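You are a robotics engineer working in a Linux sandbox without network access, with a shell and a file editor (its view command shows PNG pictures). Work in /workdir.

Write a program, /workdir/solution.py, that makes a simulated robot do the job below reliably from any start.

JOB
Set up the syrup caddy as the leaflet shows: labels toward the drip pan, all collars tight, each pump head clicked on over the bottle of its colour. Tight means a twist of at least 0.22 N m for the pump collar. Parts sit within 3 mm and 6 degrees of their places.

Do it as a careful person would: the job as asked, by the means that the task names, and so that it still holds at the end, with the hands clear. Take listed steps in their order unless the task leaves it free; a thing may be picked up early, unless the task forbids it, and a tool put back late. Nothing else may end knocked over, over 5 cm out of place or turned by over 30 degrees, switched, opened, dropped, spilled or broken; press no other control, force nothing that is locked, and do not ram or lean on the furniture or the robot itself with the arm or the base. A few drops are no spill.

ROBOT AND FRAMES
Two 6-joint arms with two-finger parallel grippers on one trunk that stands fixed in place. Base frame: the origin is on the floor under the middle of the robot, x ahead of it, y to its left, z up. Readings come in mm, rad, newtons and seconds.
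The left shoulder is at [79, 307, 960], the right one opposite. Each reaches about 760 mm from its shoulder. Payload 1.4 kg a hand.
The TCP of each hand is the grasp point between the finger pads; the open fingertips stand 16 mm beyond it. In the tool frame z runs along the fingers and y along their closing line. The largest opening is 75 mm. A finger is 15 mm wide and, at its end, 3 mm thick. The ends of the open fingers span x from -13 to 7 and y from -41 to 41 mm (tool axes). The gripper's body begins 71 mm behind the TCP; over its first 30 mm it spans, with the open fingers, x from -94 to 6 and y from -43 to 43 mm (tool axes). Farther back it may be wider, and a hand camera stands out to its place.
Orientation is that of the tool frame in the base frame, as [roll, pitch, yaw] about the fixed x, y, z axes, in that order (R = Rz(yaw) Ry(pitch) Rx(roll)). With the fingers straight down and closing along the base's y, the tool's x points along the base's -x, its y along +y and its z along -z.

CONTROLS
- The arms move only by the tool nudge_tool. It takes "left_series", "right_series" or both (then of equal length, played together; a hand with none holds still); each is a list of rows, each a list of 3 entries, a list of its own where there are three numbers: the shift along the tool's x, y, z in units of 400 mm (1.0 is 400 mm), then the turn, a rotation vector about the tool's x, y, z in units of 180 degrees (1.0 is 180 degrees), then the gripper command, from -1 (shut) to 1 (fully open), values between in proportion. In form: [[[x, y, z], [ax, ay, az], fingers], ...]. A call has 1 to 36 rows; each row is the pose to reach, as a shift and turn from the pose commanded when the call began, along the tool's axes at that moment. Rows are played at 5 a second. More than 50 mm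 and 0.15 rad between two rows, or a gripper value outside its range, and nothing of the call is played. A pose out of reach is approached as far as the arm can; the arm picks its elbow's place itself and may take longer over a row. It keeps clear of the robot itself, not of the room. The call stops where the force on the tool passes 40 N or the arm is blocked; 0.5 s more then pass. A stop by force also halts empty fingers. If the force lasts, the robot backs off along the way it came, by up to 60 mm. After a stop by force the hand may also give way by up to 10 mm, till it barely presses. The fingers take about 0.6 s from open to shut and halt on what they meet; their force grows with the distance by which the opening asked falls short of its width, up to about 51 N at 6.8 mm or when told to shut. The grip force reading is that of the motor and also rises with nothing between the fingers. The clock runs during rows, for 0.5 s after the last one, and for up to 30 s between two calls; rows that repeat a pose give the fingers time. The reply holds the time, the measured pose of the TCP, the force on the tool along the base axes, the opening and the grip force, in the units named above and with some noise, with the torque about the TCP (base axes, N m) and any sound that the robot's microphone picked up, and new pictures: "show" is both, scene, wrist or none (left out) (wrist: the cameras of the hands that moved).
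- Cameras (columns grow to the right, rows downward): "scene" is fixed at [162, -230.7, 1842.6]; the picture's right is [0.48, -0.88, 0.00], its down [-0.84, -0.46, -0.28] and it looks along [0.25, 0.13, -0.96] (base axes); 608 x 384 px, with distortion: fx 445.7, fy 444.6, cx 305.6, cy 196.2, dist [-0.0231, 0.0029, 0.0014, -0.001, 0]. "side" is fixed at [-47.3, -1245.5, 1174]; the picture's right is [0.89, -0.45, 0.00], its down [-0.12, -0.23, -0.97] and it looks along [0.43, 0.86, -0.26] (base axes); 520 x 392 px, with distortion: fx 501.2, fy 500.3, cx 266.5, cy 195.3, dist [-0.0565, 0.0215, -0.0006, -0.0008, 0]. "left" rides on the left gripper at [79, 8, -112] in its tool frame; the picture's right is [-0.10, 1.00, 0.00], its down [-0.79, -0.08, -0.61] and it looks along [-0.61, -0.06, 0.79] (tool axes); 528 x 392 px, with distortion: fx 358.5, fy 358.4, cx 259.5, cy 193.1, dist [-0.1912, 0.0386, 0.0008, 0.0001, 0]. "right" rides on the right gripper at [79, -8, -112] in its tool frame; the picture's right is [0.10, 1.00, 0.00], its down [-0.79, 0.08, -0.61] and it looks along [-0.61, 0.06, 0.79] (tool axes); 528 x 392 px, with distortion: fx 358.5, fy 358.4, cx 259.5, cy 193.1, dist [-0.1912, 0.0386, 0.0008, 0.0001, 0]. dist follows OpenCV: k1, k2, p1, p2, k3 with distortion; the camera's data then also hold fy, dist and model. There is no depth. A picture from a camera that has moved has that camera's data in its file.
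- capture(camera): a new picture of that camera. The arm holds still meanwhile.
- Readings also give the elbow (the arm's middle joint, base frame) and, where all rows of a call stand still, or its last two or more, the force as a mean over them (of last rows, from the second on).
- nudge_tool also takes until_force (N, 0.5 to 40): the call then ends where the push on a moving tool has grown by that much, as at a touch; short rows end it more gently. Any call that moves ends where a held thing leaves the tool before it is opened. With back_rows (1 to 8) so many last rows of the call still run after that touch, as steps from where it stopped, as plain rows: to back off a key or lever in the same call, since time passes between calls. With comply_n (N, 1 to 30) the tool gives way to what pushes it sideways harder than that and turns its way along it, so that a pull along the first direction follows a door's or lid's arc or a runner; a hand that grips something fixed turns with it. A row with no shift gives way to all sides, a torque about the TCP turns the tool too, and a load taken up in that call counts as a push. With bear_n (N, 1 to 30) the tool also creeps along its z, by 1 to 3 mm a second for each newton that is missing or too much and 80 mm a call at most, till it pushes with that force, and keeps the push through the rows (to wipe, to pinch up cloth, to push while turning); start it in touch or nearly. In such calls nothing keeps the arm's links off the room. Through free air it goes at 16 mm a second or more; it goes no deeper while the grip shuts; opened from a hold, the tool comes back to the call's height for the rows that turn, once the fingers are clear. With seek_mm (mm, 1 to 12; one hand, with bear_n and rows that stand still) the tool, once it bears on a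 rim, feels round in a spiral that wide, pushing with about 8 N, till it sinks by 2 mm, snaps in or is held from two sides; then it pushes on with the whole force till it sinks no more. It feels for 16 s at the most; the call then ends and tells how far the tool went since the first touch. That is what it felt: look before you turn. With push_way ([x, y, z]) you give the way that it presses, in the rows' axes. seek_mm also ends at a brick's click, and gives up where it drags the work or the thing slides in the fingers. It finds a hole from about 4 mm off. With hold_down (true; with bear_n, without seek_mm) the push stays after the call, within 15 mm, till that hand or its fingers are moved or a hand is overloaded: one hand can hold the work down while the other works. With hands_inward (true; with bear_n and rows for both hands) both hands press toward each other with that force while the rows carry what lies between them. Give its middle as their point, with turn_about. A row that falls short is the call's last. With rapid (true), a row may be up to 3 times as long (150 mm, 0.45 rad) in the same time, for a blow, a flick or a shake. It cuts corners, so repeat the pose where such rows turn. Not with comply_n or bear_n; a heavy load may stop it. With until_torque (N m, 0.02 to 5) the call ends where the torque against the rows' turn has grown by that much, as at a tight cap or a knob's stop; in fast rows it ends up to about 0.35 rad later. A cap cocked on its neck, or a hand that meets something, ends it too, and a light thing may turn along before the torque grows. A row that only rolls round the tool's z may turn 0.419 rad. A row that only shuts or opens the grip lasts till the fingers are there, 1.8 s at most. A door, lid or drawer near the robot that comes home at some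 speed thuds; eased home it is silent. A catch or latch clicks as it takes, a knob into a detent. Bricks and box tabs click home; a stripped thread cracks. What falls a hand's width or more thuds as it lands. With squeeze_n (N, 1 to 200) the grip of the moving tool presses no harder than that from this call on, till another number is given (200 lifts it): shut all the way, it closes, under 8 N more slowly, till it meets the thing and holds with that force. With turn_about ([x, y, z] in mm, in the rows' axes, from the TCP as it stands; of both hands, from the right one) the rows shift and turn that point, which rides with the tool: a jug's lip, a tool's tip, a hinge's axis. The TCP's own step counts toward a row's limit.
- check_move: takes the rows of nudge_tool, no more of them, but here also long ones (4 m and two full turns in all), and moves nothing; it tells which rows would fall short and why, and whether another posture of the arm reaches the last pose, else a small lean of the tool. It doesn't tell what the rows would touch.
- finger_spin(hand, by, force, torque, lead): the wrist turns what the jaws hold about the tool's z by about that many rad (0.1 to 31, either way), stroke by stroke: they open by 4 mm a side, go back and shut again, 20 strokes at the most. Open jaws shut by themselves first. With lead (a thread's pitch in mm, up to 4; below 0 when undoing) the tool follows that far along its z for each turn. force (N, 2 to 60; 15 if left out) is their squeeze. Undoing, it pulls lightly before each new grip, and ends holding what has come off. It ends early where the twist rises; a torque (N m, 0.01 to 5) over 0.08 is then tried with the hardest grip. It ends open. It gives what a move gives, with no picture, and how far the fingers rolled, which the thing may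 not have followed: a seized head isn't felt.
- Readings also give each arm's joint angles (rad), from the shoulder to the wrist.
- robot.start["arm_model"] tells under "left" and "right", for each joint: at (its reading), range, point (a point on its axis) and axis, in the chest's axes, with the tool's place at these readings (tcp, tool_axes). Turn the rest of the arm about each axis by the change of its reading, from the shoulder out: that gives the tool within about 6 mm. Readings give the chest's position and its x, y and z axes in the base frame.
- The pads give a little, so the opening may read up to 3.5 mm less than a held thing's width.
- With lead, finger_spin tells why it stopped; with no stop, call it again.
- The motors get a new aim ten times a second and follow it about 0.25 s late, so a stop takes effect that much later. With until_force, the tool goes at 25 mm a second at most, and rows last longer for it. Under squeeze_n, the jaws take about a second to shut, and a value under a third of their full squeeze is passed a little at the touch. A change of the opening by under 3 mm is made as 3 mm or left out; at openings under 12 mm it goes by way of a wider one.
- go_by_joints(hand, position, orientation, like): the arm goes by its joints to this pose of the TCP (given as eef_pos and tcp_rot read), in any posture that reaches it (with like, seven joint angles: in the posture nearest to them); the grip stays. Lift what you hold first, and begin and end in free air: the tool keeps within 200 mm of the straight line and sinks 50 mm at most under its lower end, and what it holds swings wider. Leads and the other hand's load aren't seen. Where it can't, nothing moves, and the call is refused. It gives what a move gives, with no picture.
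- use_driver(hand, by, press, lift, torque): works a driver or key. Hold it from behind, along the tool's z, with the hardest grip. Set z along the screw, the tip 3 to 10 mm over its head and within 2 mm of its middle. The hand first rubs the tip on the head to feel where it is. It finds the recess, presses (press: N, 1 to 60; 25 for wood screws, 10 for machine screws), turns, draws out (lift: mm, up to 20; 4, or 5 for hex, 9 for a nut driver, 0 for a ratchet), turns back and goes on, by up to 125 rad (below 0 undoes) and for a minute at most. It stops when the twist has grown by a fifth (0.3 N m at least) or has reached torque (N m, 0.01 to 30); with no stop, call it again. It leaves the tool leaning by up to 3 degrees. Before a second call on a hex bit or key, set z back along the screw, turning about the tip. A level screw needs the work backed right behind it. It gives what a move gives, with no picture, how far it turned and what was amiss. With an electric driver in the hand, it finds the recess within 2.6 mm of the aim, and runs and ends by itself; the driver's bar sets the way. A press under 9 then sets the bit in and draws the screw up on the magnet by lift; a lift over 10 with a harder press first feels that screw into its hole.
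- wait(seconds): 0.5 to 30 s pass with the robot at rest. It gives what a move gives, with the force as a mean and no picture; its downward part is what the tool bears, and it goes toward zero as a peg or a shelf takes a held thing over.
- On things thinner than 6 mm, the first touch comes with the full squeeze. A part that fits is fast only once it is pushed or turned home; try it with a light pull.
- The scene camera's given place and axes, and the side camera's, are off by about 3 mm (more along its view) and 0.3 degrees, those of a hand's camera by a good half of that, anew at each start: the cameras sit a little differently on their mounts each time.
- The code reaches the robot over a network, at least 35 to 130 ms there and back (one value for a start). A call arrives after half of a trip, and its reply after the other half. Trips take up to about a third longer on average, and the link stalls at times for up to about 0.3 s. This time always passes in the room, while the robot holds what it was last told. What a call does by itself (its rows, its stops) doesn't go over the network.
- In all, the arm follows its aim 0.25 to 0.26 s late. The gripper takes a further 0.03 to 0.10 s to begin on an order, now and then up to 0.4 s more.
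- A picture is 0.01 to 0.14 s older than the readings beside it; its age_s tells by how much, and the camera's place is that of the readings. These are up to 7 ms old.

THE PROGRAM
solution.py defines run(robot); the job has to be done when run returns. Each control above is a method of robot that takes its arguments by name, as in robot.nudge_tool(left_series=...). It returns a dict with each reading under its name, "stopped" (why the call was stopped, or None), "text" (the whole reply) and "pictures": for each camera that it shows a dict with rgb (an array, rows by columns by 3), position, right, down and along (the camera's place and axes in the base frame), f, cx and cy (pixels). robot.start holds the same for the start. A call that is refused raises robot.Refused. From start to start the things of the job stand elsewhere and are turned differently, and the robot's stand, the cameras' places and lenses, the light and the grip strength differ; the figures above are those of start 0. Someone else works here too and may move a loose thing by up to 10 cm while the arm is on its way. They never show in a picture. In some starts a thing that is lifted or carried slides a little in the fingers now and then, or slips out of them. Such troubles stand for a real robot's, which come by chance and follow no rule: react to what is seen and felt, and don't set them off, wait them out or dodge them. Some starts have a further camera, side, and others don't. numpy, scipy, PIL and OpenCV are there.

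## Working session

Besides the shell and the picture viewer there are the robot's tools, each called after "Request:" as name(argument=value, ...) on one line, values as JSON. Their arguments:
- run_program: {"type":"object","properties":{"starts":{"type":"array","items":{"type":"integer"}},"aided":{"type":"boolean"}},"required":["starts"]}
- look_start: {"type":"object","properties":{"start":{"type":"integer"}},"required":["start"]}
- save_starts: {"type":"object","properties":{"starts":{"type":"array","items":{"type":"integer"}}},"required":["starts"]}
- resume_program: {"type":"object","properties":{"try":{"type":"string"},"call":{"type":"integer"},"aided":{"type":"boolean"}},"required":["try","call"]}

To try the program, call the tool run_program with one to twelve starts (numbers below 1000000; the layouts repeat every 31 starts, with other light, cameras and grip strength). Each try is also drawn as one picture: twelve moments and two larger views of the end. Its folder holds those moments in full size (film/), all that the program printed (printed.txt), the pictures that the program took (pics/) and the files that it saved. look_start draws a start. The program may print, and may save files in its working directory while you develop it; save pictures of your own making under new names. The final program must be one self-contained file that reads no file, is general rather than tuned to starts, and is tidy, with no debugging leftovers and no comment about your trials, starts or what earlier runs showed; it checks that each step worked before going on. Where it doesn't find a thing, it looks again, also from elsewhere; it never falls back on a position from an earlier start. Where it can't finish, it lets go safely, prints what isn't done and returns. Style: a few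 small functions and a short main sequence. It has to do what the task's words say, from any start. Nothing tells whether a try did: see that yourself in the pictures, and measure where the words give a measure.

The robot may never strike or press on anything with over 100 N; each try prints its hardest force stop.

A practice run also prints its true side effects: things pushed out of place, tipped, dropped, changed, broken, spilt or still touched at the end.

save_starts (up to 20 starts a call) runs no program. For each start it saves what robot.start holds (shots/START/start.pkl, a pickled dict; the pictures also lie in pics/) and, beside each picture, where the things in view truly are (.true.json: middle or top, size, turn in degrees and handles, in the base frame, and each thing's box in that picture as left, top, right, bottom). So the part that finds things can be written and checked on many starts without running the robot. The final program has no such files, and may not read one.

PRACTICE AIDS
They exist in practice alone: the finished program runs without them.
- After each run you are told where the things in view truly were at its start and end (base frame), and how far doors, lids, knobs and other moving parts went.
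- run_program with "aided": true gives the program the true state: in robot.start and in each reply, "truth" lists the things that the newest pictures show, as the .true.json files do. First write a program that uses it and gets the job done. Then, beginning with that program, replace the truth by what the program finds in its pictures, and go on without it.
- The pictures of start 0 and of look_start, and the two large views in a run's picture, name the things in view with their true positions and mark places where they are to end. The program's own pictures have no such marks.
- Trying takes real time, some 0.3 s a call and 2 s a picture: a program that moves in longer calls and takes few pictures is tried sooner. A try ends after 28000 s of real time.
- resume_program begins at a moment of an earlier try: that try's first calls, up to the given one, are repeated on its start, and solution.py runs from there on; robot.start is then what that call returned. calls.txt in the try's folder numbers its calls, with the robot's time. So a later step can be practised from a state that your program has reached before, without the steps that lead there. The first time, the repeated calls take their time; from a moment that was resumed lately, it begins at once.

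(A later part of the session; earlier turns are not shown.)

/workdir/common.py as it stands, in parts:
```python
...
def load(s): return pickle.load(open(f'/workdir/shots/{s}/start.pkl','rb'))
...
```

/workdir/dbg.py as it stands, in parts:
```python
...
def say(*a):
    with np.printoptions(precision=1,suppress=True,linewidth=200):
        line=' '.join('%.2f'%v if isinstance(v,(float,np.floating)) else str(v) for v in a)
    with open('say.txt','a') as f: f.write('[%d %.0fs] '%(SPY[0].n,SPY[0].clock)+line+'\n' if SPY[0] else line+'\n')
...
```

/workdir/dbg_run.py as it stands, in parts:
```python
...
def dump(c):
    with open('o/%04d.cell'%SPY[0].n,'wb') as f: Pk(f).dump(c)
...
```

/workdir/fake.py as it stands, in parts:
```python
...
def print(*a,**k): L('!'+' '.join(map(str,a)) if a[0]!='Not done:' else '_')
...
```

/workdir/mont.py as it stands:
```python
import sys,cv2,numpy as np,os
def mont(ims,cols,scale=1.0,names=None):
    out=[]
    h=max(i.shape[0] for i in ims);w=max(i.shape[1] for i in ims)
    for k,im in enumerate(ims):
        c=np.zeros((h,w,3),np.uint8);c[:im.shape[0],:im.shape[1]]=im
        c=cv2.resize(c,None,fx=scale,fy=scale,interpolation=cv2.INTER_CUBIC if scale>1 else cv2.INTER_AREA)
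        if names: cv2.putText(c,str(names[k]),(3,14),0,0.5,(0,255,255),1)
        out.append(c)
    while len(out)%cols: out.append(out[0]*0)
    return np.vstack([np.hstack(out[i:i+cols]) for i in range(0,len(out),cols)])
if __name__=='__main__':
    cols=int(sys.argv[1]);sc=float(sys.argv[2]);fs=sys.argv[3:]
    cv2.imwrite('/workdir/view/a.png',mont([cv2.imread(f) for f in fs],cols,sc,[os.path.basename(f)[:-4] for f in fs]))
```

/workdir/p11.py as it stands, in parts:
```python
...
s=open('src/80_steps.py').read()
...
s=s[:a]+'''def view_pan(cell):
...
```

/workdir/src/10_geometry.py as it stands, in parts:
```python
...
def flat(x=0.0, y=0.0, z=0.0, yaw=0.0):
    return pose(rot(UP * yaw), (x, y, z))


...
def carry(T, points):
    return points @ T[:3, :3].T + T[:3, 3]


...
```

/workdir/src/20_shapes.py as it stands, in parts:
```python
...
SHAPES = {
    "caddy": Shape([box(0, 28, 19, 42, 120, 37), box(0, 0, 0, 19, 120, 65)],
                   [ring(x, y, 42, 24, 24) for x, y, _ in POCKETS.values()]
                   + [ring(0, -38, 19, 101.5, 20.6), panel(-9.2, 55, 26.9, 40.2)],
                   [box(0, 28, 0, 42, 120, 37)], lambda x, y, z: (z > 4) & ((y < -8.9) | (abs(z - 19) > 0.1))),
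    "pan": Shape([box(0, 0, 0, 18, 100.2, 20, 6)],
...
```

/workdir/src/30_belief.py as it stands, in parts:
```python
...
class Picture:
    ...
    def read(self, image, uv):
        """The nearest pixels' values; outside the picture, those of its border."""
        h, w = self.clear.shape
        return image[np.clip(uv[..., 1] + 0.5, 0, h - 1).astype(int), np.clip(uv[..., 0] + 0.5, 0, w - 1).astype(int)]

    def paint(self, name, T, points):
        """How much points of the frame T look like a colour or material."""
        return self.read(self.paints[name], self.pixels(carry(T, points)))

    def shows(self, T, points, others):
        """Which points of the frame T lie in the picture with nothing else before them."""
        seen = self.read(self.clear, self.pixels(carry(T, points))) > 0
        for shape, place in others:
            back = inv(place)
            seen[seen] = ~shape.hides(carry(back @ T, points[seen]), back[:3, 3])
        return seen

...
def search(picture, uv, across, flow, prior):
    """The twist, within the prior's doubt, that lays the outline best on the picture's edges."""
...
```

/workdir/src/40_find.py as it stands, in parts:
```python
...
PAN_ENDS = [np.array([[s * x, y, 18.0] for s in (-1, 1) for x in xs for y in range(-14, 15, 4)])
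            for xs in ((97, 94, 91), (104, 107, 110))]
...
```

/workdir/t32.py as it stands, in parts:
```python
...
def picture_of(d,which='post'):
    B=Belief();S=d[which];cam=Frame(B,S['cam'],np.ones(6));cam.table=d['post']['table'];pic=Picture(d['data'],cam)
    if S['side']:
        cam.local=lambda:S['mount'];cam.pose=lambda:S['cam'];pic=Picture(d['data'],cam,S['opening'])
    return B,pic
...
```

```bash
cd /workdir; cat > t90.py <<'E'
import re,glob,numpy as np
def vec(s): return np.array([float(v) for v in s.split()])
for f in sorted(glob.glob('runs/04[1-6]_start*/say.txt')+glob.glob('runs/038*/say.txt')):
    L=open(f).read().split('\n');out=[]
    for i,l in enumerate(L):
        if 'lined' in l and i+4<len(L) and all(' f [' in L[i+k] for k in (1,2,3)) and 'w39' in L[i+1]:
            r=[vec(re.findall(r'\[([^\]]*)\]',L[i+k])[2]) for k in (1,2,3)]
            if abs(r[0][3])<4: continue
            res='?'
            for m in L[i+4:i+16]:
                if 'DIPRES' in m or 'fitted' in m: res='ok' if 'fail' not in m and 'STOP' not in m else 'bad';break
                if 'passed its limit' in m: res='STOP';break
                if 'look pan' in m or 'XX' in m: res='bad';break
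            out.append('%.0f:%.0f/%.1f%s'%(r[1][0],r[2][0],r[2][2],res[0]))
    print(f[5:-8],' '.join(out))
E
python3 t90.py; ls t*.py | tail -30; cat t8[5-9].py 2>/dev/null | head -80
```

```text
038_start238 15:-3/2.9o
038_start240 -3:1/3.1o
038_start243 -5:2/4.0o
038_start244 -9:1/2.3o
041_start45 -4:9/6.1b -2:10/7.1o
041_start46 -8:3/6.0b -4:10/8.0b -8:5/6.3b -5:9/5.3b -7:6/5.3b -7:8/6.3b -8:6/6.5b -8:-1/5.5b -7:5/5.2b -7:6/6.0b -0:2/17.6b 0:2/17.6b
041_start47 3:-9/5.5b 5:-12/5.5o
041_start52 9:-7/4.9o 2:-2/4.1o
041_start57 -6:11/4.9b -3:9/7.4b -10:9/4.7o 2:-2/3.3o
041_start60 10:-14/6.9b 8:-8/4.6o 2:-2/3.3o
042_start45 -3:11/6.5S -2:2/2.4o
042_start46 -8:5/6.2b -6:11/7.5b -4:12/6.1b -9:-1/5.0b -9:7/8.1S -3:2/2.3o
042_start47 8:-10/5.5b 6:-8/7.4b 6:-9/6.2b 8:-3/3.0o
042_start50 -4:11/6.1b -4:10/5.1o -5:2/2.3o
042_start54 -2:11/5.3b -4:10/5.1o -4:12/4.8o -9:9/4.1o -2:2/2.0o
043_start43 -8:12/3.5o -12:1/-0.1o
043_start44 10:-8/4.9b 10:-8/6.9b 11:-7/5.2S 3:-2/4.2o
043_start45 -9:8/5.5o -6:2/3.2o
043_start46 -8:7/6.3b -10:5/6.6b -7:8/6.8b
043_start48 -3:9/5.4b -1:10/6.5b -2:8/4.8b -3:2/1.7o
043_start49 -2:13/6.0b -4:12/6.4b -4:10/6.0b -2:2/1.9o
043_start51 -7:9/5.5b -9:9/5.6b -6:10/6.0b -3:1/2.4o
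043_start54 -1:11/6.7b -4:9/4.9b -1:7/6.6b -2:1/2.6o
044_start46 -5:7/5.8b -8:7/6.3b -11:3/6.3b -11:-8/2.8o
044_start51 -9:11/4.8b -8:12/3.9b -8:10/5.1o -4:0/0.6o
046_start244 -4:1/1.2o -4:1/0.7o -11:2/2.0o -4:2/0.5o -8:2/1.4o -8:2/0.9o -3:1/-0.2o -14:2/0.9o -3:1/0.1o -9:2/1.4o -6:2/2.1o -3:2/-0.0o
046_start253 -4:0/1.8o -3:1/1.7o -3:1/1.0o -3:2/1.1o -3:1/1.1o -8:2/2.2o -6:2/2.1o -3:1/0.2o -7:1/0.3o -7:2/0.4o -8:2/0.1o -3:1/0.2o
046_start44 4:-1/3.1o 4:-2/2.6o 3:-2/2.8o 4:-2/2.6o 4:-2/3.0o 3:-2/2.8o 4:-1/3.8o 4:-1/2.9o 4:-1/2.8o 4:-2/2.5o 4:-1/2.2o 4:-2/2.5o
046_start45 -2:1/2.3o -2:1/3.7o -2:2/2.5o -6:2/2.2o -6:2/2.4o -2:2/2.3o -2:2/3.4o -2:2/2.3o -2:2/2.6o -1:2/2.2o -9:2/2.8o -10:2/3.0o
046_start55 -2:4/3.0o -2:3/3.1o -2:10/4.8b -3:2/2.5o -3:2/1.9o -2:2/1.9o -2:2/2.2o -4:2/2.3o -2:7/5.2b -3:2/2.1o -2:2/2.4o -3:2/1.9o -3:2/1.9o -5:2/2.9o
046_start56 -2:12/5.2o -6:10/4.8b -7:12/3.0o -9:12/2.8S -3:-0/9.3b -4:9/9.6b -3:-0/8.8b -2:3/9.7b -3:10/9.5b -4:8/10.0b -3:1/9.1b -3:3/10.0b -3:3/9.9b -4:8/9.9b -3:11/10.0b -3:13/9.8b -2:1/9.3b -3:4/9.3b -4:0/9.2b -3:7/10.1b -11:8/3.9b -4:4/9.8b -3:8/7.7b -3:0/9.1b -2:1/9.0b -4:-1/9.0b -4:-1/8.9b -4:3/9.4b -4:4/9.3b -3:0/9.1b -3:1/9.3b
t73.py
t74.py
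t75.py
t76.py
t77.py
t78.py
t79.py
t8.py
t80.py
t81.py
t82.py
t83.py
t84.py
t85.py
t86.py
t87.py
t88.py
t89.py
t9.py
t90.py
t91.py
t92.py
t93.py
t94.py
t95.py
t96.py
t97.py
t98.py
t99.py
t9lib.py
"""held bottles: several starts, with made-up slides"""
exec(open('/workdir/t32.py').read().split("class C")[0])
files=sorted(f for r in ('019','021','022') for f in glob.glob('runs/%s_*/o/*.pkl'%r))[int(sys.argv[1])::2]
out=[]
for f in files:
    d=pickle.load(open(f,'rb'));S=d['post']
    held=[i for i,t in enumerate(S['things']) if t[3] and t[0]=='bottle' and (t[4] or 0)>.4]
    if not held: continue
    i=held[0];t=S['things'][i];B,pic=picture_of(d);back=inv(S['cam']);al=[(SHAPES[u[0]],back@u[2]) for k,u in enumerate(S['things']) if k!=i]
    row=[]
    for slid in (0,8,16,26):
        P=t[2]@flat(z=slid);T=back@P
        sight=np.r_[0.007*(inv(T)[:3,3]-SHAPES['bottle'].middle),0,0,0]
        prior=np.diag(spread(1.4,1.4,.015,.03)**2)+np.outer(sight,sight)
        grip=adjoint(inv(inv(S['tool'])@P));old=grip@SLIDE@grip.T;r=[]
        for sunk,doubt in ((0,prior),(0,prior+old),(12,prior+old),(24,prior+old),(12,prior+np.diag(spread(0,5,0,0)**2)),(24,prior+np.diag(spread(0,5,0,0)**2))):
            g=fit(pic,SHAPES['squeezed bottle'],T@flat(z=-sunk),doubt,al)
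            r.append((g.agreement,norm(untwist(inv(t[2])@P@flat(z=-sunk)@twist(g.twist))[:3])) if g else (0,99))
        row.append(r)
    out.append((f,row))
pickle.dump(out,open('/tmp/slide%s.pkl'%sys.argv[1],'wb'))
import pickle,numpy as np
D=sum((pickle.load(open('/tmp/slide%d.pkl'%k,'rb')) for k in (0,1)),[]);R=np.array([r for f,r in D]);print(R.shape)
for use in ([1],[1,2,3],[1,4,5],[1,3],[1,2,3,4,5]):
  for margin in (.1,.07,.05,.03):
    W=R[:,:,use];k=W[...,0].argmax(2);best=np.take_along_axis(W,k[...,None,None],2)[:,:,0]
    take=best[...,0]>np.maximum(R[:,:,0,0]+margin,.35);E=np.where(take,best[...,1],R[:,:,0,1])
    print(use,margin,'err>3',(E>3).sum(0),'err>6',(E>6).sum(0),'max',E.max(0).round(1))
print('agreement right',np.percentile(R[:,0,0,0],[1,10,50,90]).round(2),'at slid 16/26',np.percentile(R[:,2,0,0],[1,10,50,90]).round(2),np.percentile(R[:,3,0,0],[1,10,50,90]).round(2))
exec(open('/workdir/t80.py').read().split("if __name__")[0])
rng=np.random.default_rng(1)
for name,true in [('192_right',101),('211_right',87),('233_right',75.8)]:
    pic,mount,tool=load_pic('033_start226',name,43);res={}
    for trial in range(8):
        T=inv(by_tip((rng.normal()-1,rng.normal()*.5+1.3,74+rng.normal()*1.5),0,16.5*DEG));g=adjoint(inv(T));C=inv(mount)@T
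        prior=np.diag(spread(1.4,1.4,.015,.03)**2);old=g@SLIDE@g.T
        found=fit(pic,SHAPES['squeezed bottle'],C,prior)
        for key,starts,doubt in (('old',[0],old),('s15',[0],old+np.diag(spread(0,15,0,0)**2)),('multi',[0,12,24],old),('mid',[12],old+np.diag(spread(0,10,0,0)**2))):
            w,s=max(((fit(pic,SHAPES['squeezed bottle'],C@flat(z=-s),prior+doubt),s) for s in starts),key=lambda v:v[0].agreement)
            if w.agreement<=max(found.agreement+.1,.35): w,s=found,0
            res.setdefault(key,[]).append('%d(%.2f)'%(carry(inv(T@flat(z=-s)@twist(w.twist)),TIP)[2],w.agreement))
    print(name,true)
    for k,v in res.items(): print('  ',k,*v)
exec(open('/workdir/t32.py').read().split("class C")[0])
for f in sorted(glob.glob('runs/038_start238/o/*.pkl')):
    n=int(f[-8:-4])
    if not 30<=n<=135: continue
    d=pickle.load(open(f,'rb'));S=d['post'];A=d['pre']
    if not S['side']: continue
    s=SIDES[S['side']]
    reading=camera_pose(d['data'])@inv(S['mount'])
    print(n,'q',inverse(s,reading),'jump',(untwist(inv(A['cam'])@S['cam'])*[1,1,1,57,57,57]).round(1),'tool',S['tool'][:3,3].round(),'yaw',round(np.degrees(yaw_of(S['tool']))),'tilt',round(np.degrees(tilt_of(S['tool']))))
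exec(open('/workdir/t32.py').read().split("class C")[0])
for f in sorted(glob.glob('runs/038_start238/o/*.pkl')):
    n=int(f[-8:-4])
    if not 30<=n<=135: continue
    d=pickle.load(open(f,'rb'));S=d['post'];A=d['pre']
    if not S['side']: continue
    s=SIDES[S['side']]
    reading=camera_pose(d['data'])@inv(A['mount'])
    print(n,'q',inverse(s,reading),'belief-reading',(A['tool'][:3,3]-reading[:3,3]).round(1),'dq',((inverse(s,A['tool'])-inverse(s,reading))*1000).round(),'age',d['data'].get('age_s'))
```

```bash
cd /workdir; cat t32.py | head -30; cat t97.py t98.py t99.py | cut -c1-220 | head -70; cat e_pan.py
```

```text
"""find() scores on saved pictures: true hit (colour/agreement) and the best false alternative"""
exec(open('/workdir/load.py').read())
def picture_of(d,which='post'):
    B=Belief();S=d[which];cam=Frame(B,S['cam'],np.ones(6));cam.table=d['post']['table'];pic=Picture(d['data'],cam)
    if S['side']:
        cam.local=lambda:S['mount'];cam.pose=lambda:S['cam'];pic=Picture(d['data'],cam,S['opening'])
    return B,pic
def scores(pic,t,others,low,high):
    got=[];f=fit;m=match
    r=find(pic,t,others,(low+high)/2,(high-low)/2);return r
class C: room=Cell.room
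def best(pic,t,ts):
    r=[(s,T) for s,T in find(pic,t,around(pic,None,ts),C.low,C.high) if C().room(carry(T,t.shape.footprint),[(u.shape,u.pose()) for u in ts])>-5];return r[0] if r else (0,None)
if __name__=='__main__':
  for s in eval(sys.argv[1]):
    fs=sorted(glob.glob('runs/018_start%d/o/*.pkl'%s))[:5]
    tr=[x for x in pickle.load(open(fs[0],'rb'))['truth'] if kind_of(x)[0] and kind_of(x)[0]!='pump'];TB={}
    if not any(kind_of(x)[0]=='rack' for x in tr):
        ps=np.array([x['centre'] for x in pickle.load(open(fs[0],'rb'))['truth'] if kind_of(x)[0]=='pump']);v=ps[ps[:,0].argmax()]-ps[ps[:,0].argmin()];tr.append(dict(name='rack',centre=ps.mean(0),foot_top_z=[740],yaw=np.degrees(np.arctan2(v[1],v[0]))))
    for f in fs:
        d=pickle.load(open(f,'rb'));B,pic=picture_of(d);S=d['post'];out=[]
        off=np.median([T[:3,3]-min((tpose(x) for x in tr if kind_of(x)==(k,c)),key=lambda P:norm(P[:3,3]-T[:3,3]))[:3,3] for k,c,T,*_ in S['things'] if k not in('pump','rack')],0)*[1,1,0]
        ts=[]
        for x in tr:
            t=Thing(B,*kind_of(x));c=[T for k,col,T,*_ in S['things'] if (k,col)==kind_of(x) and norm(T[:2,3]-tpose(x)[:2,3])<25]
            t.put(c[0] if c else shifted(tpose(x),off),np.ones(6));ts.append(t)
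        pic.camera.table=TB.get(S['side'],np.array([0.07,-0.17,5.05]));balance(pic,ts if S['side'] else []);TB[S['side']]=pic.camera.table;t0=time.process_time()
        if not S['side']: e=front_edge(pic);C.low=np.array([e,[t for t in ts if t.kind=='rack'][0].pose()[1,3]-30]);C.high=np.array([e+380,600])
        for t in ts:
            T=inv(pic.camera.pose())@t.pose();oth=around(pic,t,ts);share=pic.trace(t.shape,T,oth)[3]
import re,glob,numpy as np
rows=[]
for run in sorted(glob.glob('runs/02[1-4]_*')+glob.glob('runs/03[4-8]_*')+glob.glob('runs/04[12]_*')):
    try: L=open(run+'/say.txt').read().splitlines()
    except OSError: continue
    on=False
    for i,l in enumerate(L):
        if '==' in l: on='drip pan' in l
        if on and 'lined' in l:
            hs=[]
            for m in L[i+1:i+7]:
                g=re.search(r' f \[[^\]]*\] \[([^\]]*)\]',m)
                if not g: 
                    if '!!' in m: hs.append('STOP')
                    break
                hs.append(np.array(g[1].split(),float)[2])
            inj=any('INJECT' in m for m in L[:i]);print(run[5:],'inj' if inj else '   ',hs)
exec(open('/workdir/t32.py').read().split("class C")[0])
import re
def ends(pic,T,others):
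    seen=pic.shows(T,PAN_ENDS[0],others)&pic.shows(T,PAN_ENDS[1],others)
    a,b=(pic.read(pic.paints['pan'],pic.pixels(carry(T,p))) for p in PAN_ENDS)
    return (seen*(a-b)).mean()
for run in sorted(glob.glob('runs/04[123]_*')):
    txt=open(run+'/say.txt').read();inj=re.search(r'\[(\d+) \d+s\] INJECT (-?\d+)',txt)
    if not inj: continue
    for f in sorted(glob.glob(run+'/o/*.pkl')):
        n=int(f[-8:-4])
        if n<=int(inj[1]): continue
        d=pickle.load(open(f,'rb'));S=d['post'];P={k:(T,h,a) for k,c,T,h,a,*_ in S['things']}
        if 'pan' not in P or not P['pan'][1]: break
        B,pic=picture_of(d);back=inv(S['cam']);others=[(SHAPES[k],back@T) for k,c,T,*_ in S['things'] if k!='pan']
        r=np.array([ends(pic,back@P['pan'][0]@flat(11*k),others) for k in range(-4,5)]);r2=r+.2*(np.arange(9)==4)
        print(f[5:],-int(inj[2])//11,r2.argmax()-4,'ok' if r2.argmax()-4==-int(inj[2])//11 else '--',(r*100).round().astype(int))
exec(open('/workdir/t80.py').read().split("if __name__")[0])
for run,names in (('045_start253',['151_left','163_left','180_left']),('045_start255',['217_right','232_right','250_right'])):
  for name in names:
    pic,mount,tool=load_pic(run,name,43);out=[]
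    for t in (10,20,30,40,50):
      for h in (56,68,80,92,104):
        T=inv(by_tip((0,0,h),0,t*DEG));g=adjoint(inv(T))
        f=fit(pic,SHAPES['squeezed bottle'],inv(mount)@T,np.diag(spread(1.5,1.5,.015,.03)**2)+g@SLIDE@g.T)
        if f:
            G=inv(T@twist(f.twist));out.append((round(f.agreement,2),np.round(carry(G,TIP),1),round(np.degrees(tilt_of(G)),1)))
    out.sort(key=lambda v:-v[0]);print(run,name,'tool tilt',round(np.degrees(tilt_of(tool)),1),'tip',carry(tool,TIP).round(),*out[:3])
print(TIP_HEIGHT)

del STEPS[1:]
INJ=[]
def inject(r,c,t,m):
    if t.kind=='pan' and m.final and not INJ:
        k=int(abs(SPY[0].start['left_eef_pos'][0])*10)%6;d=[22,-22,33,-33,22,-22][k];INJ.append(d)
        t.guess=t.guess@flat(d);say('INJECT',d)
hook('pick',None,inject)
hook('view_pan',None,lambda r,c:say('VIEW',(untwist(inv(flat(*RECESS))@c.pan.local()@flat(yaw=np.pi*(c.pan.local()[0,0]<0)))*[1,1,1,57,57,57]).round(1),brief(c.pan)))
```

```bash
cd /workdir; python3 mont.py 3 0.9 runs/046_start56/o/{0015,0017,0023,0029,0049,0051}.jpg
```

```text
(no output)
```

View /workdir/view/a.png

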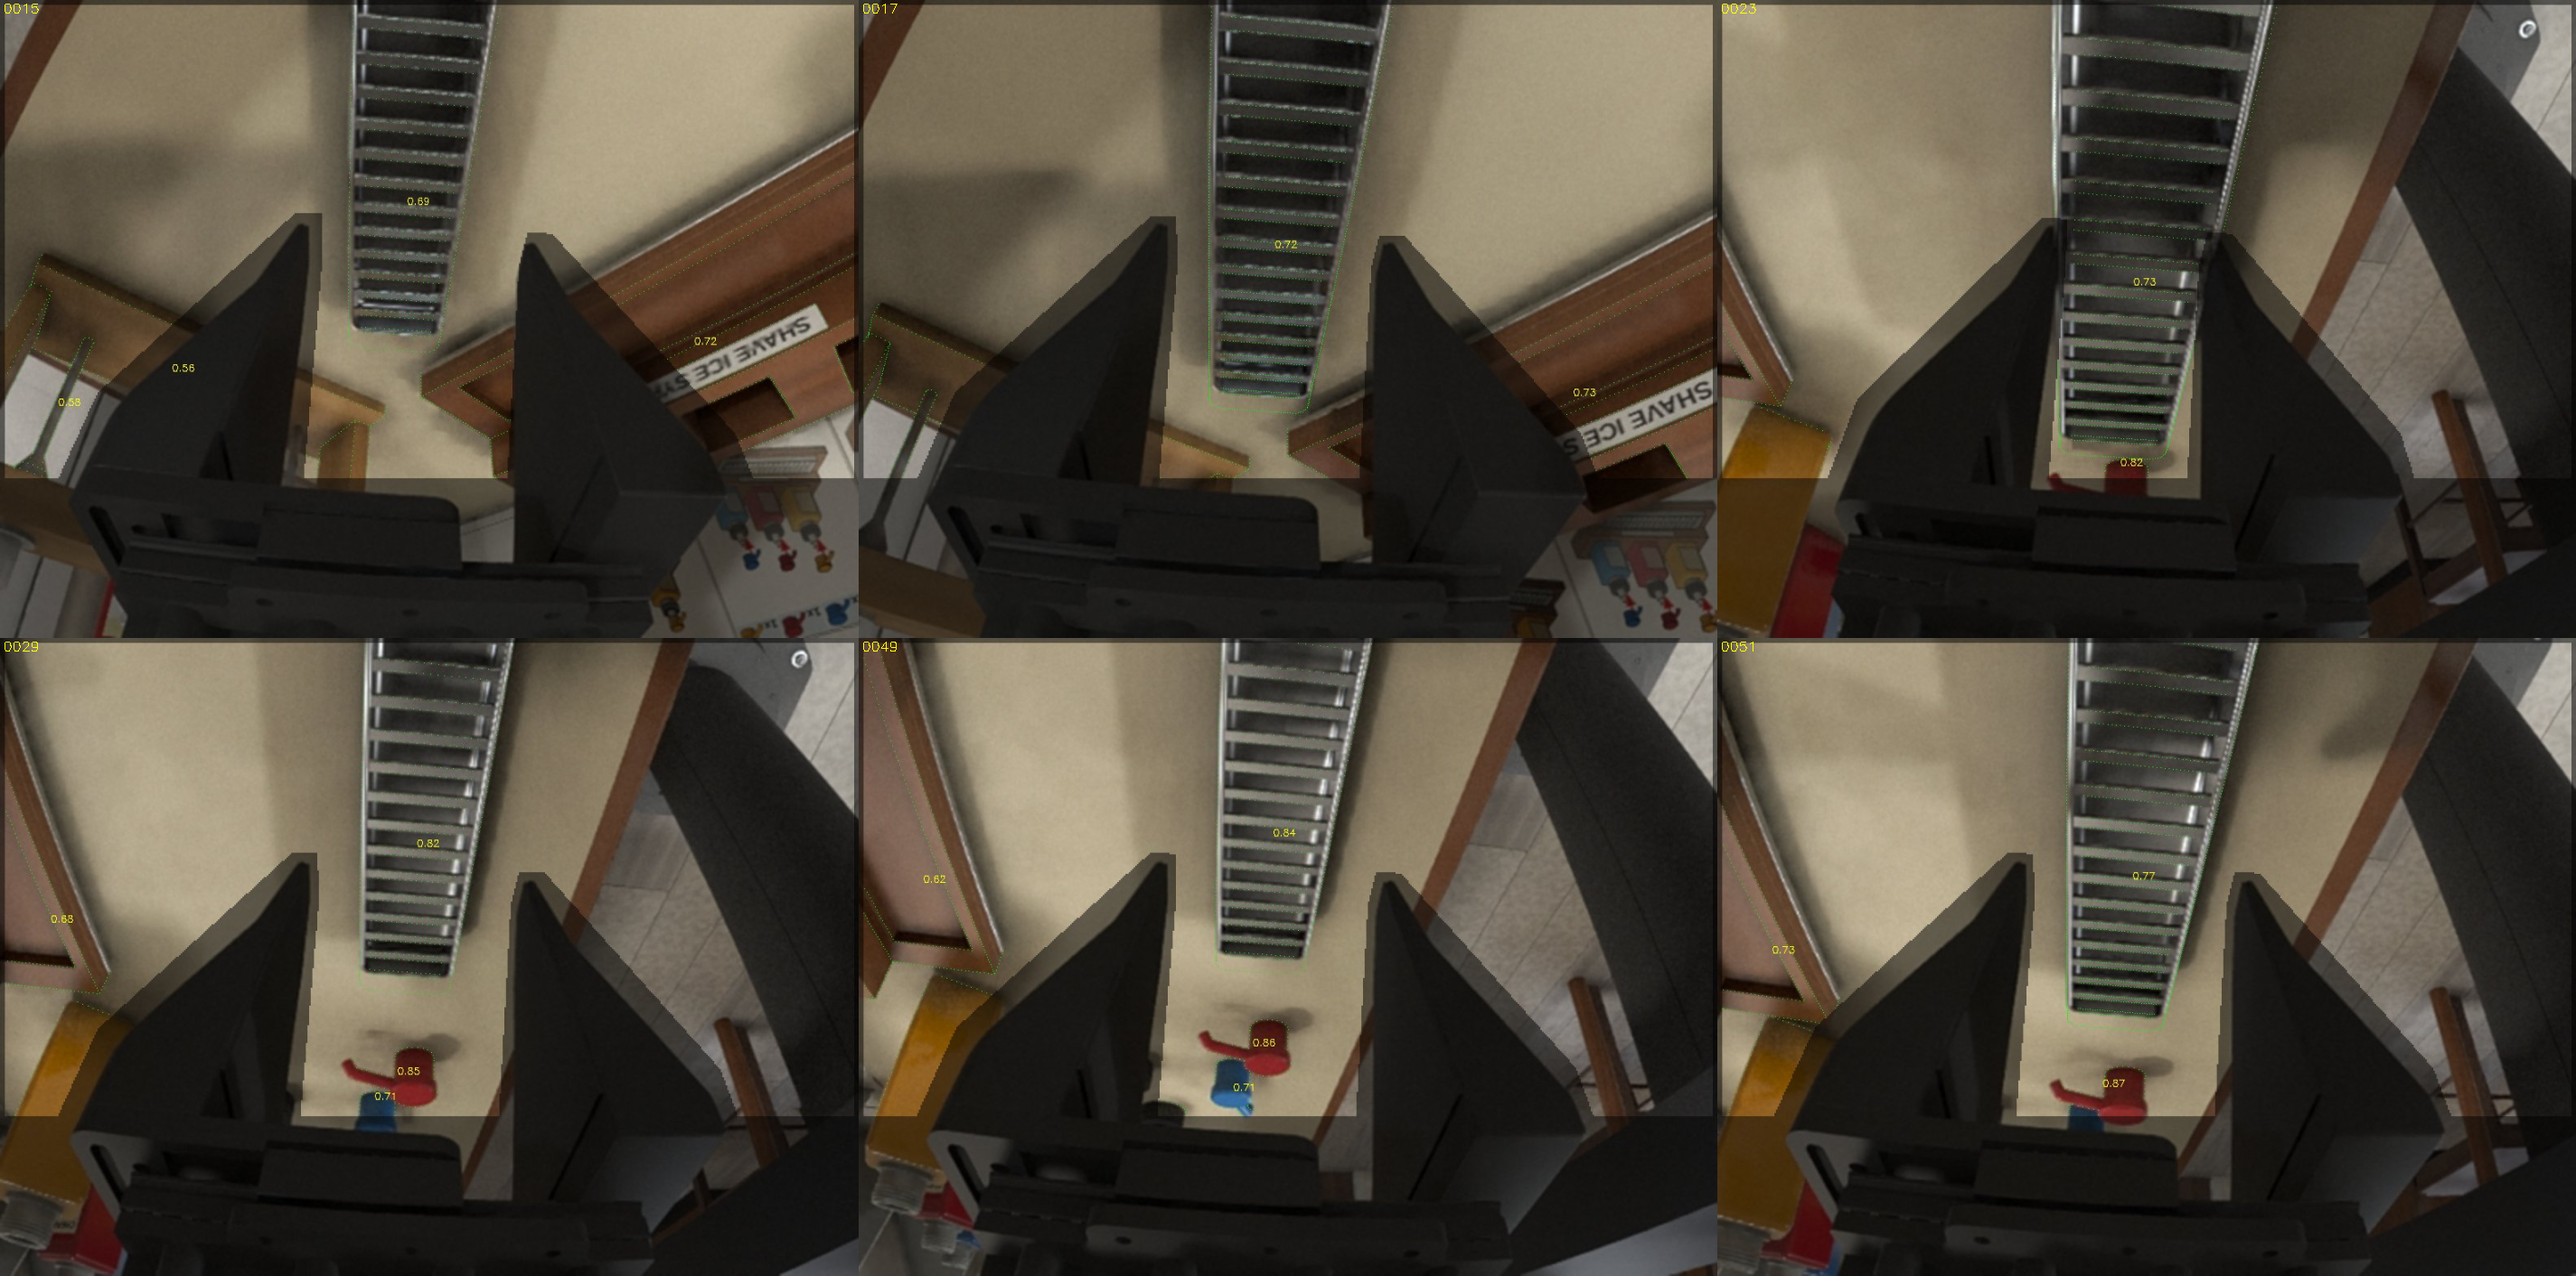

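```bash
cd /workdir; cat load.py; cat > t100.py <<'E'
exec(open('/workdir/t32.py').read().split("class C")[0])
files=sorted(f for r in ('019','021','022','023','024','028','029','03[4-8]','04[1-6]') for f in glob.glob('runs/%s_*/o/*.pkl'%r))[int(sys.argv[1])::2]
out=[]
for f in files:
    d=pickle.load(open(f,'rb'));S=d['post']
    if not S['side']: continue
    P={k:(T,h,a) for k,c,T,h,a,*_ in S['things']}
    if 'pan' not in P or (P['pan'][2] or 0)<.38: continue
    T0,held,a=P['pan']
    on=not held and T0[2,3]>746
    if on and int(f[-8:-4])%5: continue
    B,pic=picture_of(d);back=inv(S['cam']);others=[(SHAPES[k],back@T) for k,c,T,*_ in S['things'] if k!='pan']
    r=[]
    for k in range(-6,7):
        T=back@T0@flat(11*k)
        seen=pic.shows(T,PAN_ENDS[0],others)&pic.shows(T,PAN_ENDS[1],others)
        x,y=(pic.paint('pan',T,p) for p in PAN_ENDS);tb=pic.paint('table',T,PAN_ENDS[1]);ta=pic.paint('table',T,PAN_ENDS[0])
        r.append([(seen*v).reshape(2,-1).mean(1) for v in (1,x,y,ta,tb)])
    tr=[x for x in d['truth'] if 'drip pan' in x['name'] and 'size' in x]
    e=carry(inv(T0),np.array(tr[0]['centre'],float))[0] if tr else np.nan
    out.append((f,'held' if held else 'caddy' if on else 'table',a,norm((back@T0)[:3,3]),e,np.array(r)))
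pickle.dump(out,open('/tmp/ends%s.pkl'%sys.argv[1],'wb'))
E
(timeout 560 python3 t100.py 0 & timeout 560 python3 t100.py 1; wait); ls -la /tmp/ends*
```

```text
import glob,sys
for f in sorted(glob.glob('/workdir/src/*.py')): exec(compile(open(f).read(),f,'exec'))
exec(open('/workdir/dbg.py').read())
from mont import mont
import common
np.set_printoptions(precision=2,suppress=True,linewidth=190)
-rw-r--r-- 1 agent agent 699800 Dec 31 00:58 /tmp/ends0.pkl
-rw-r--r-- 1 agent agent 659000 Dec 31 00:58 /tmp/ends1.pkl
```

```bash
cd /workdir; cat > t101.py <<'E'
import pickle,numpy as np,re
D=sorted(sum((pickle.load(open('/tmp/ends%d.pkl'%k,'rb')) for k in (0,1)),[]),key=lambda v:v[0])
inj={}
def injected(f):
    run=f.rsplit('/',2)[0]
    if run not in inj:
        m=re.search(r'\[(\d+) \d+s\] INJECT (-?\d+)',open(run+'/say.txt').read());inj[run]=m and int(m[1])
    return inj[run] and int(f[-8:-4])>=inj[run]
D=[v for v in D if not injected(v[0])]
print(len(D))
for kind in ('table','held','caddy'):
    S=[v for v in D if v[1]==kind];print(kind,len(S))
    R=np.array([(v[5][:,1]-v[5][:,2]).mean(1) for v in S])
    k=(R[:,2:11]+.2*(np.arange(-4,5)==0)).argmax(1)-4
    print(' nonzero',(k!=0).sum())
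    for v,kk,r in zip(S,k,R):
        if kk or abs(v[4])>6 and kind=='table': print('   ',v[0][5:],kk,'dist %d'%v[3],'truth %.0f'%v[4],(r[2:11]*100).round().astype(int))
    good=k==0
    for off in (-2,-1,1,2):
        kk=(R[good][:,2+off:11+off]+.2*(np.arange(-4,5)==0)).argmax(1)-4
        print(' off',off,'right %.2f stay %.2f wrong %.2f'%((kk==-off).mean(),(kk==0).mean(),((kk!=0)&(kk!=-off)).mean()))
E
python3 t101.py | cut -c1-150 | head -120
```

```text
1009
table 577
 nonzero 28
    019_start0/o/0015.pkl -1 dist 204 truth -1 [ -3 -28  -5  50   9   0   0   0   0]
    019_start0/o/0017.pkl -1 dist 178 truth -1 [  4 -26 -25  49   3   0   0  -1   0]
    019_start2/o/0005.pkl 0 dist 327 truth -7 [ 0  0  0  2 46  1  0  0  1]
    019_start2/o/0015.pkl 0 dist 211 truth -9 [  2 -21   0   0  50  12   0   0   0]
    019_start2/o/0017.pkl 0 dist 181 truth -10 [ -4 -30   0   0  50  11   0   0   8]
    019_start9/o/0005.pkl 0 dist 336 truth 10 [ 0  0  0 13 49  0  0  0  0]
    019_start9/o/0015.pkl 0 dist 210 truth 6 [ 0  0  0  0 50  1  0  0  0]
    019_start9/o/0017.pkl 0 dist 184 truth 6 [ 0  0  0  3 50  0  0  0  0]
    021_start63/o/0005.pkl 0 dist 303 truth 6 [ 0  0  0  0 36  0 -2 -1 -2]
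    021_start83/o/0005.pkl 0 dist 298 truth 6 [ 0  0  0  0 19  0  0  0  0]
    021_start83/o/0010.pkl 0 dist 314 truth 7 [ 11   2 -14  -2  50   0   0   0   0]
    021_start83/o/0015.pkl 0 dist 206 truth 9 [-14 -21   0   0  50   0   0   0   0]
    021_start83/o/0017.pkl 0 dist 181 truth 10 [-17 -32   0   1  50   1   0   0   0]
    021_start91/o/0005.pkl 0 dist 294 truth -8 [ 0  0  0 10 50  0  0  0  0]
    022_start120/o/0015.pkl 0 dist 206 truth 9 [-11  -4   0   1  50   0   0   0  -1]
    022_start120/o/0017.pkl 0 dist 179 truth 9 [ -5 -15   0   5  50   0   0   0  -2]
    023_start127/o/0018.pkl -1 dist 180 truth -0 [-1  0  0 41 18  0  2  0  0]
    028_start310/o/0005.pkl 0 dist 455 truth -6 [  2   4  24  29  19 -11  37   4   0]
    028_start310/o/0183.pkl 0 dist 481 truth -24 [7 7 6 9 9 9 5 5 8]
    028_start310/o/0210.pkl 0 dist 301 truth -22 [3 0 0 1 9 4 0 1 0]
    028_start310/o/0239.pkl 0 dist 532 truth -21 [ 3  5 10 11 14  7  4  3 -2]
    028_start312/o/0088.pkl 0 dist 171 truth -6 [ 0  0  0  1 49 -1 -9  2 -1]
    028_start312/o/0090.pkl 0 dist 143 truth -6 [ 0  0  0  0 37 -5 -2  2  2]
    028_start312/o/0110.pkl 0 dist 398 truth -6 [-2  0 -1  0  6 -5  1  4 18]
    028_start312/o/0126.pkl 0 dist 211 truth -6 [  0   0   0   0  50 -10 -10   2  14]
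    028_start312/o/0130.pkl 0 dist 253 truth -6 [ -1  -1   0   0  50   0  -1 -10   2]
    028_start312/o/0132.pkl 0 dist 231 truth -6 [  0   0   0   0  50   0  -1 -11   3]
    028_start312/o/0137.pkl 0 dist 387 truth 30 [ 2 -6  0  1 18 14  1  5  9]
    028_start313/o/0029.pkl 1 dist 322 truth -1 [ -6  -2 -13   0   8  48   3   0   0]
    028_start313/o/0038.pkl 1 dist 326 truth -0 [ -7 -12  -4   3  15  54   9   0   0]
    029_start315/o/0116.pkl -2 dist 443 truth -0 [  0  -6  35  -1 -16 -11   0   1   2]
    029_start315/o/0120.pkl -2 dist 398 truth -0 [ -1  -6  33 -11   6  -9   1   2   4]
    029_start315/o/0147.pkl -2 dist 443 truth -1 [ -5  -4  39 -13 -11 -15   2   2   1]
    029_start315/o/0151.pkl -2 dist 397 truth -1 [ -2 -12  36 -15  -2 -10   3   2   3]
    029_start315/o/0177.pkl -2 dist 442 truth -1 [ -1 -13  35  -2 -11  -8   1   3   0]
    029_start315/o/0181.pkl -2 dist 399 truth -1 [ -1 -11  36 -18   6 -11   0   2   2]
    029_start315/o/0207.pkl -2 dist 442 truth -1 [ -4  -3  39 -14 -14 -14   0   1   2]
    029_start315/o/0211.pkl -2 dist 398 truth -1 [ -1  -5  37 -17  -3  -7   1   3   3]
    029_start315/o/0237.pkl -2 dist 443 truth -1 [ -3  -2  40 -17 -12 -15   0   2   3]
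    029_start315/o/0241.pkl -2 dist 399 truth -1 [ -1  -9  36 -17  -1 -16   1   2   3]
    036_start44/o/0015.pkl -1 dist 217 truth nan [ 3 -2  5 50  0  0  0  0  0]
    036_start44/o/0017.pkl -1 dist 191 truth nan [ 5 -1 11 49  0  0  0  0  1]
    038_start243/o/0017.pkl 1 dist 194 truth nan [ -8 -15   2   9  14  39   0   0   0]
    041_start45/o/0005.pkl 0 dist 251 truth -7 [ 0  0  0  0 50  1  0  0  0]
    041_start45/o/0012.pkl 0 dist 276 truth -8 [11  8  2 -3 50  0  0  0  0]
    041_start45/o/0015.pkl 0 dist 214 truth -7 [ 0  0  0  3 50  1  0  0  0]
    041_start45/o/0017.pkl 0 dist 183 truth -7 [ 0  0  0  4 50  1  0  0  0]
    041_start47/o/0007.pkl 0 dist 498 truth 6 [ 0  0  0  0 34 48 -1  3  0]
    041_start60/o/0005.pkl 0 dist 294 truth -8 [ 0  0  0  5 50  0  0  0  0]
    041_start60/o/0068.pkl 4 dist 206 truth -1 [ 0  0  0  0  6  0  0  0 30]
    041_start60/o/0070.pkl 4 dist 180 truth -1 [ 0  0  0  0  6  1  0  0 32]
    043_start43/o/0015.pkl -1 dist 213 truth nan [ 0  0  1 50  1  0  0  0 -2]
    043_start43/o/0017.pkl -1 dist 182 truth nan [ 0  0  0 50  0 -1 -2 -1  0]
    046_start56/o/0005.pkl 1 dist 316 truth nan [ 1  1 -2  0  6 49 -1  0 -2]
    046_start56/o/0015.pkl 1 dist 209 truth nan [ 1 -1  0  0  0 40  4  8  3]
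    046_start56/o/0017.pkl 1 dist 182 truth nan [ 2 -1  0 -1  0 40  0  8  4]
    046_start56/o/0029.pkl -1 dist 208 truth nan [ 0  0 10 50  0  0  0 -5  2]
    046_start56/o/0049.pkl -1 dist 210 truth nan [ 0  0 10 50  0  0  0 -5  5]
    046_start56/o/0051.pkl -1 dist 183 truth nan [ 0  0  8 50  0  0  0 -2  3]
 off -2 right 0.87 stay 0.11 wrong 0.02
 off -1 right 0.87 stay 0.12 wrong 0.02
 off 1 right 0.86 stay 0.12 wrong 0.01
 off 2 right 0.88 stay 0.10 wrong 0.02
held 181
 nonzero 32
    019_start0/o/0025.pkl 1 dist 156 truth 2 [11  7  3 -1 -5 19  0  0  0]
    019_start10/o/0024.pkl 1 dist 158 truth 2 [  0   5  12  10 -10  48   3   0   0]
    019_start6/o/0025.pkl 1 dist 158 truth 8 [ 1  0  0  0  0 40 21  0  0]
    019_start8/o/0023.pkl 1 dist 158 truth -1 [ 0  0  0  0  0 39 -1  0  0]
    021_start63/o/0040.pkl -1 dist 149 truth -3 [  0   0   5  17 -10  13 -11   2   8]
    046_start253/o/0133.pkl 1 dist 159 truth nan [ 0  3  0  4  0 39 12  1  1]
    046_start56/o/0023.pkl -1 dist 161 truth nan [ 0  0  0 49 -1  0  0  0  0]
    046_start56/o/0057.pkl -1 dist 160 truth nan [  7   5 -11  50   2   0   0   0   0]
    046_start56/o/0073.pkl -1 dist 161 truth nan [ 7 -1  0 43  0  0  0  0  0]
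    046_start56/o/0091.pkl -1 dist 163 truth nan [ 9 12 -8 48  9  0  0  0  0]
    046_start56/o/0109.pkl -2 dist 164 truth nan [ 0  2 22 20  0  0  0  0  0]
    046_start56/o/0177.pkl -1 dist 161 truth nan [  2   5 -15  47   8   0   0   0   0]
    046_start56/o/0190.pkl -1 dist 161 truth nan [ -1   6 -13  46   7   0   0   0   0]
    046_start56/o/0201.pkl -1 dist 161 truth nan [  1   5 -14  45   9   0   0   0   0]
    046_start56/o/0212.pkl -1 dist 161 truth nan [ -1   5 -13  47   9   0   0   0   0]
    046_start56/o/0226.pkl -1 dist 161 truth nan [ -1   4 -12  46  10   0   0   0   0]
    046_start56/o/0237.pkl -1 dist 161 truth nan [  3   3 -14  45  10   0   0   0   0]
    046_start56/o/0245.pkl -1 dist 161 truth nan [ -3   6 -11  49   2   0   0   0   0]
    046_start56/o/0255.pkl -1 dist 161 truth nan [-1  7 -9 48  1  0  0  0  0]
    046_start56/o/0264.pkl -1 dist 161 truth nan [-1 10 -9 48  1  0  0  0  0]
    046_start56/o/0275.pkl -1 dist 161 truth nan [-4  8 -8 42  1  0  0  0  0]
    046_start56/o/0287.pkl -1 dist 161 truth nan [ -3   9 -10  48   1   0   0   0   0]
    046_start56/o/0297.pkl -1 dist 161 truth nan [ -2   9 -10  48   2   0   0   0   0]
    046_start56/o/0313.pkl -2 dist 161 truth nan [ 2 -7 43  0  0  0  0  0  0]
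    046_start56/o/0334.pkl -1 dist 162 truth nan [  2   1 -26  49   6   0   0   0   0]
    046_start56/o/0345.pkl -1 dist 162 truth nan [  1   3 -22  50   4   0   0   0  -1]
    046_start56/o/0358.pkl -1 dist 162 truth nan [  3  -5 -13  43   3   0   0   0   0]
    046_start56/o/0368.pkl -1 dist 162 truth nan [  1  -2 -23  50   5   0   0   0   0]
    046_start56/o/0378.pkl -1 dist 162 truth nan [ -3   1 -18  49   3   0   0   0   0]
    046_start56/o/0391.pkl -1 dist 162 truth nan [ -2   4 -22  50   3   0   0   0  -1]
    046_start56/o/0402.pkl -1 dist 162 truth nan [  1   4 -25  50   5   0   0   0   0]
    046_start56/o/0413.pkl -1 dist 162 truth nan [ -2   1 -18  50   4   0   0   0   0]
 off -2 right 0.95 stay 0.03 wrong 0.03
 off -1 right 0.94 stay 0.05 wrong 0.01
 off 1 right 0.84 stay 0.13 wrong 0.03
 off 2 right 0.94 stay 0.03 wrong 0.03
caddy 251
 nonzero 16
    019_start1/o/0125.pkl 1 dist 580 truth -2 [ 12   3  -3  -3 -17  44  -9  22   5]
    019_start10/o/0310.pkl -3 dist 430 truth 2 [16 20  3 13  0 -1  0  0  0]
    019_start3/o/0315.pkl 3 dist 305 truth -4 [  0   0   0   0   3   8   9  25 -36]
    019_start5/o/0785.pkl 2 dist 341 truth -2 [  0   0   0   2  16  -2  40   0 -11]
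    019_start6/o/0040.pkl 1 dist 163 truth 11 [ 0  0  0  0  0 31  0  0 -5]
    019_start6/o/0095.pkl 3 dist 610 truth 8 [  2   0   3  33   5 -10  30  41   8]
    019_start6/o/0160.pkl -3 dist 324 truth 9 [  0  46 -37   4  14  34   0  -1  -2]
    019_start6/o/0265.pkl -1 dist 294 truth 9 [-2  1  4 33  2  7 -4 -3 -1]
    021_start69/o/0540.pkl 1 dist 353 truth 1 [ 0  0  0  2  9 31  0 -8 -6]
    021_start77/o/0675.pkl 1 dist 300 truth -3 [ 8  7  9 -4 12 32  0 -8 15]
    021_start83/o/0525.pkl -1 dist 341 truth 4 [ 1  8 21 30  7  1  0  0  0]
    021_start88/o/0700.pkl -1 dist 347 truth -2 [  0   0   4  40  15   6  17  -3 -14]
    022_start121/o/0105.pkl 1 dist 363 truth -4 [ 14   2   9  -2  15  41  -1 -10   9]
    023_start128/o/0060.pkl 1 dist 166 truth -3 [-1 -4 -2  5  7 29  0 -1 -3]
```

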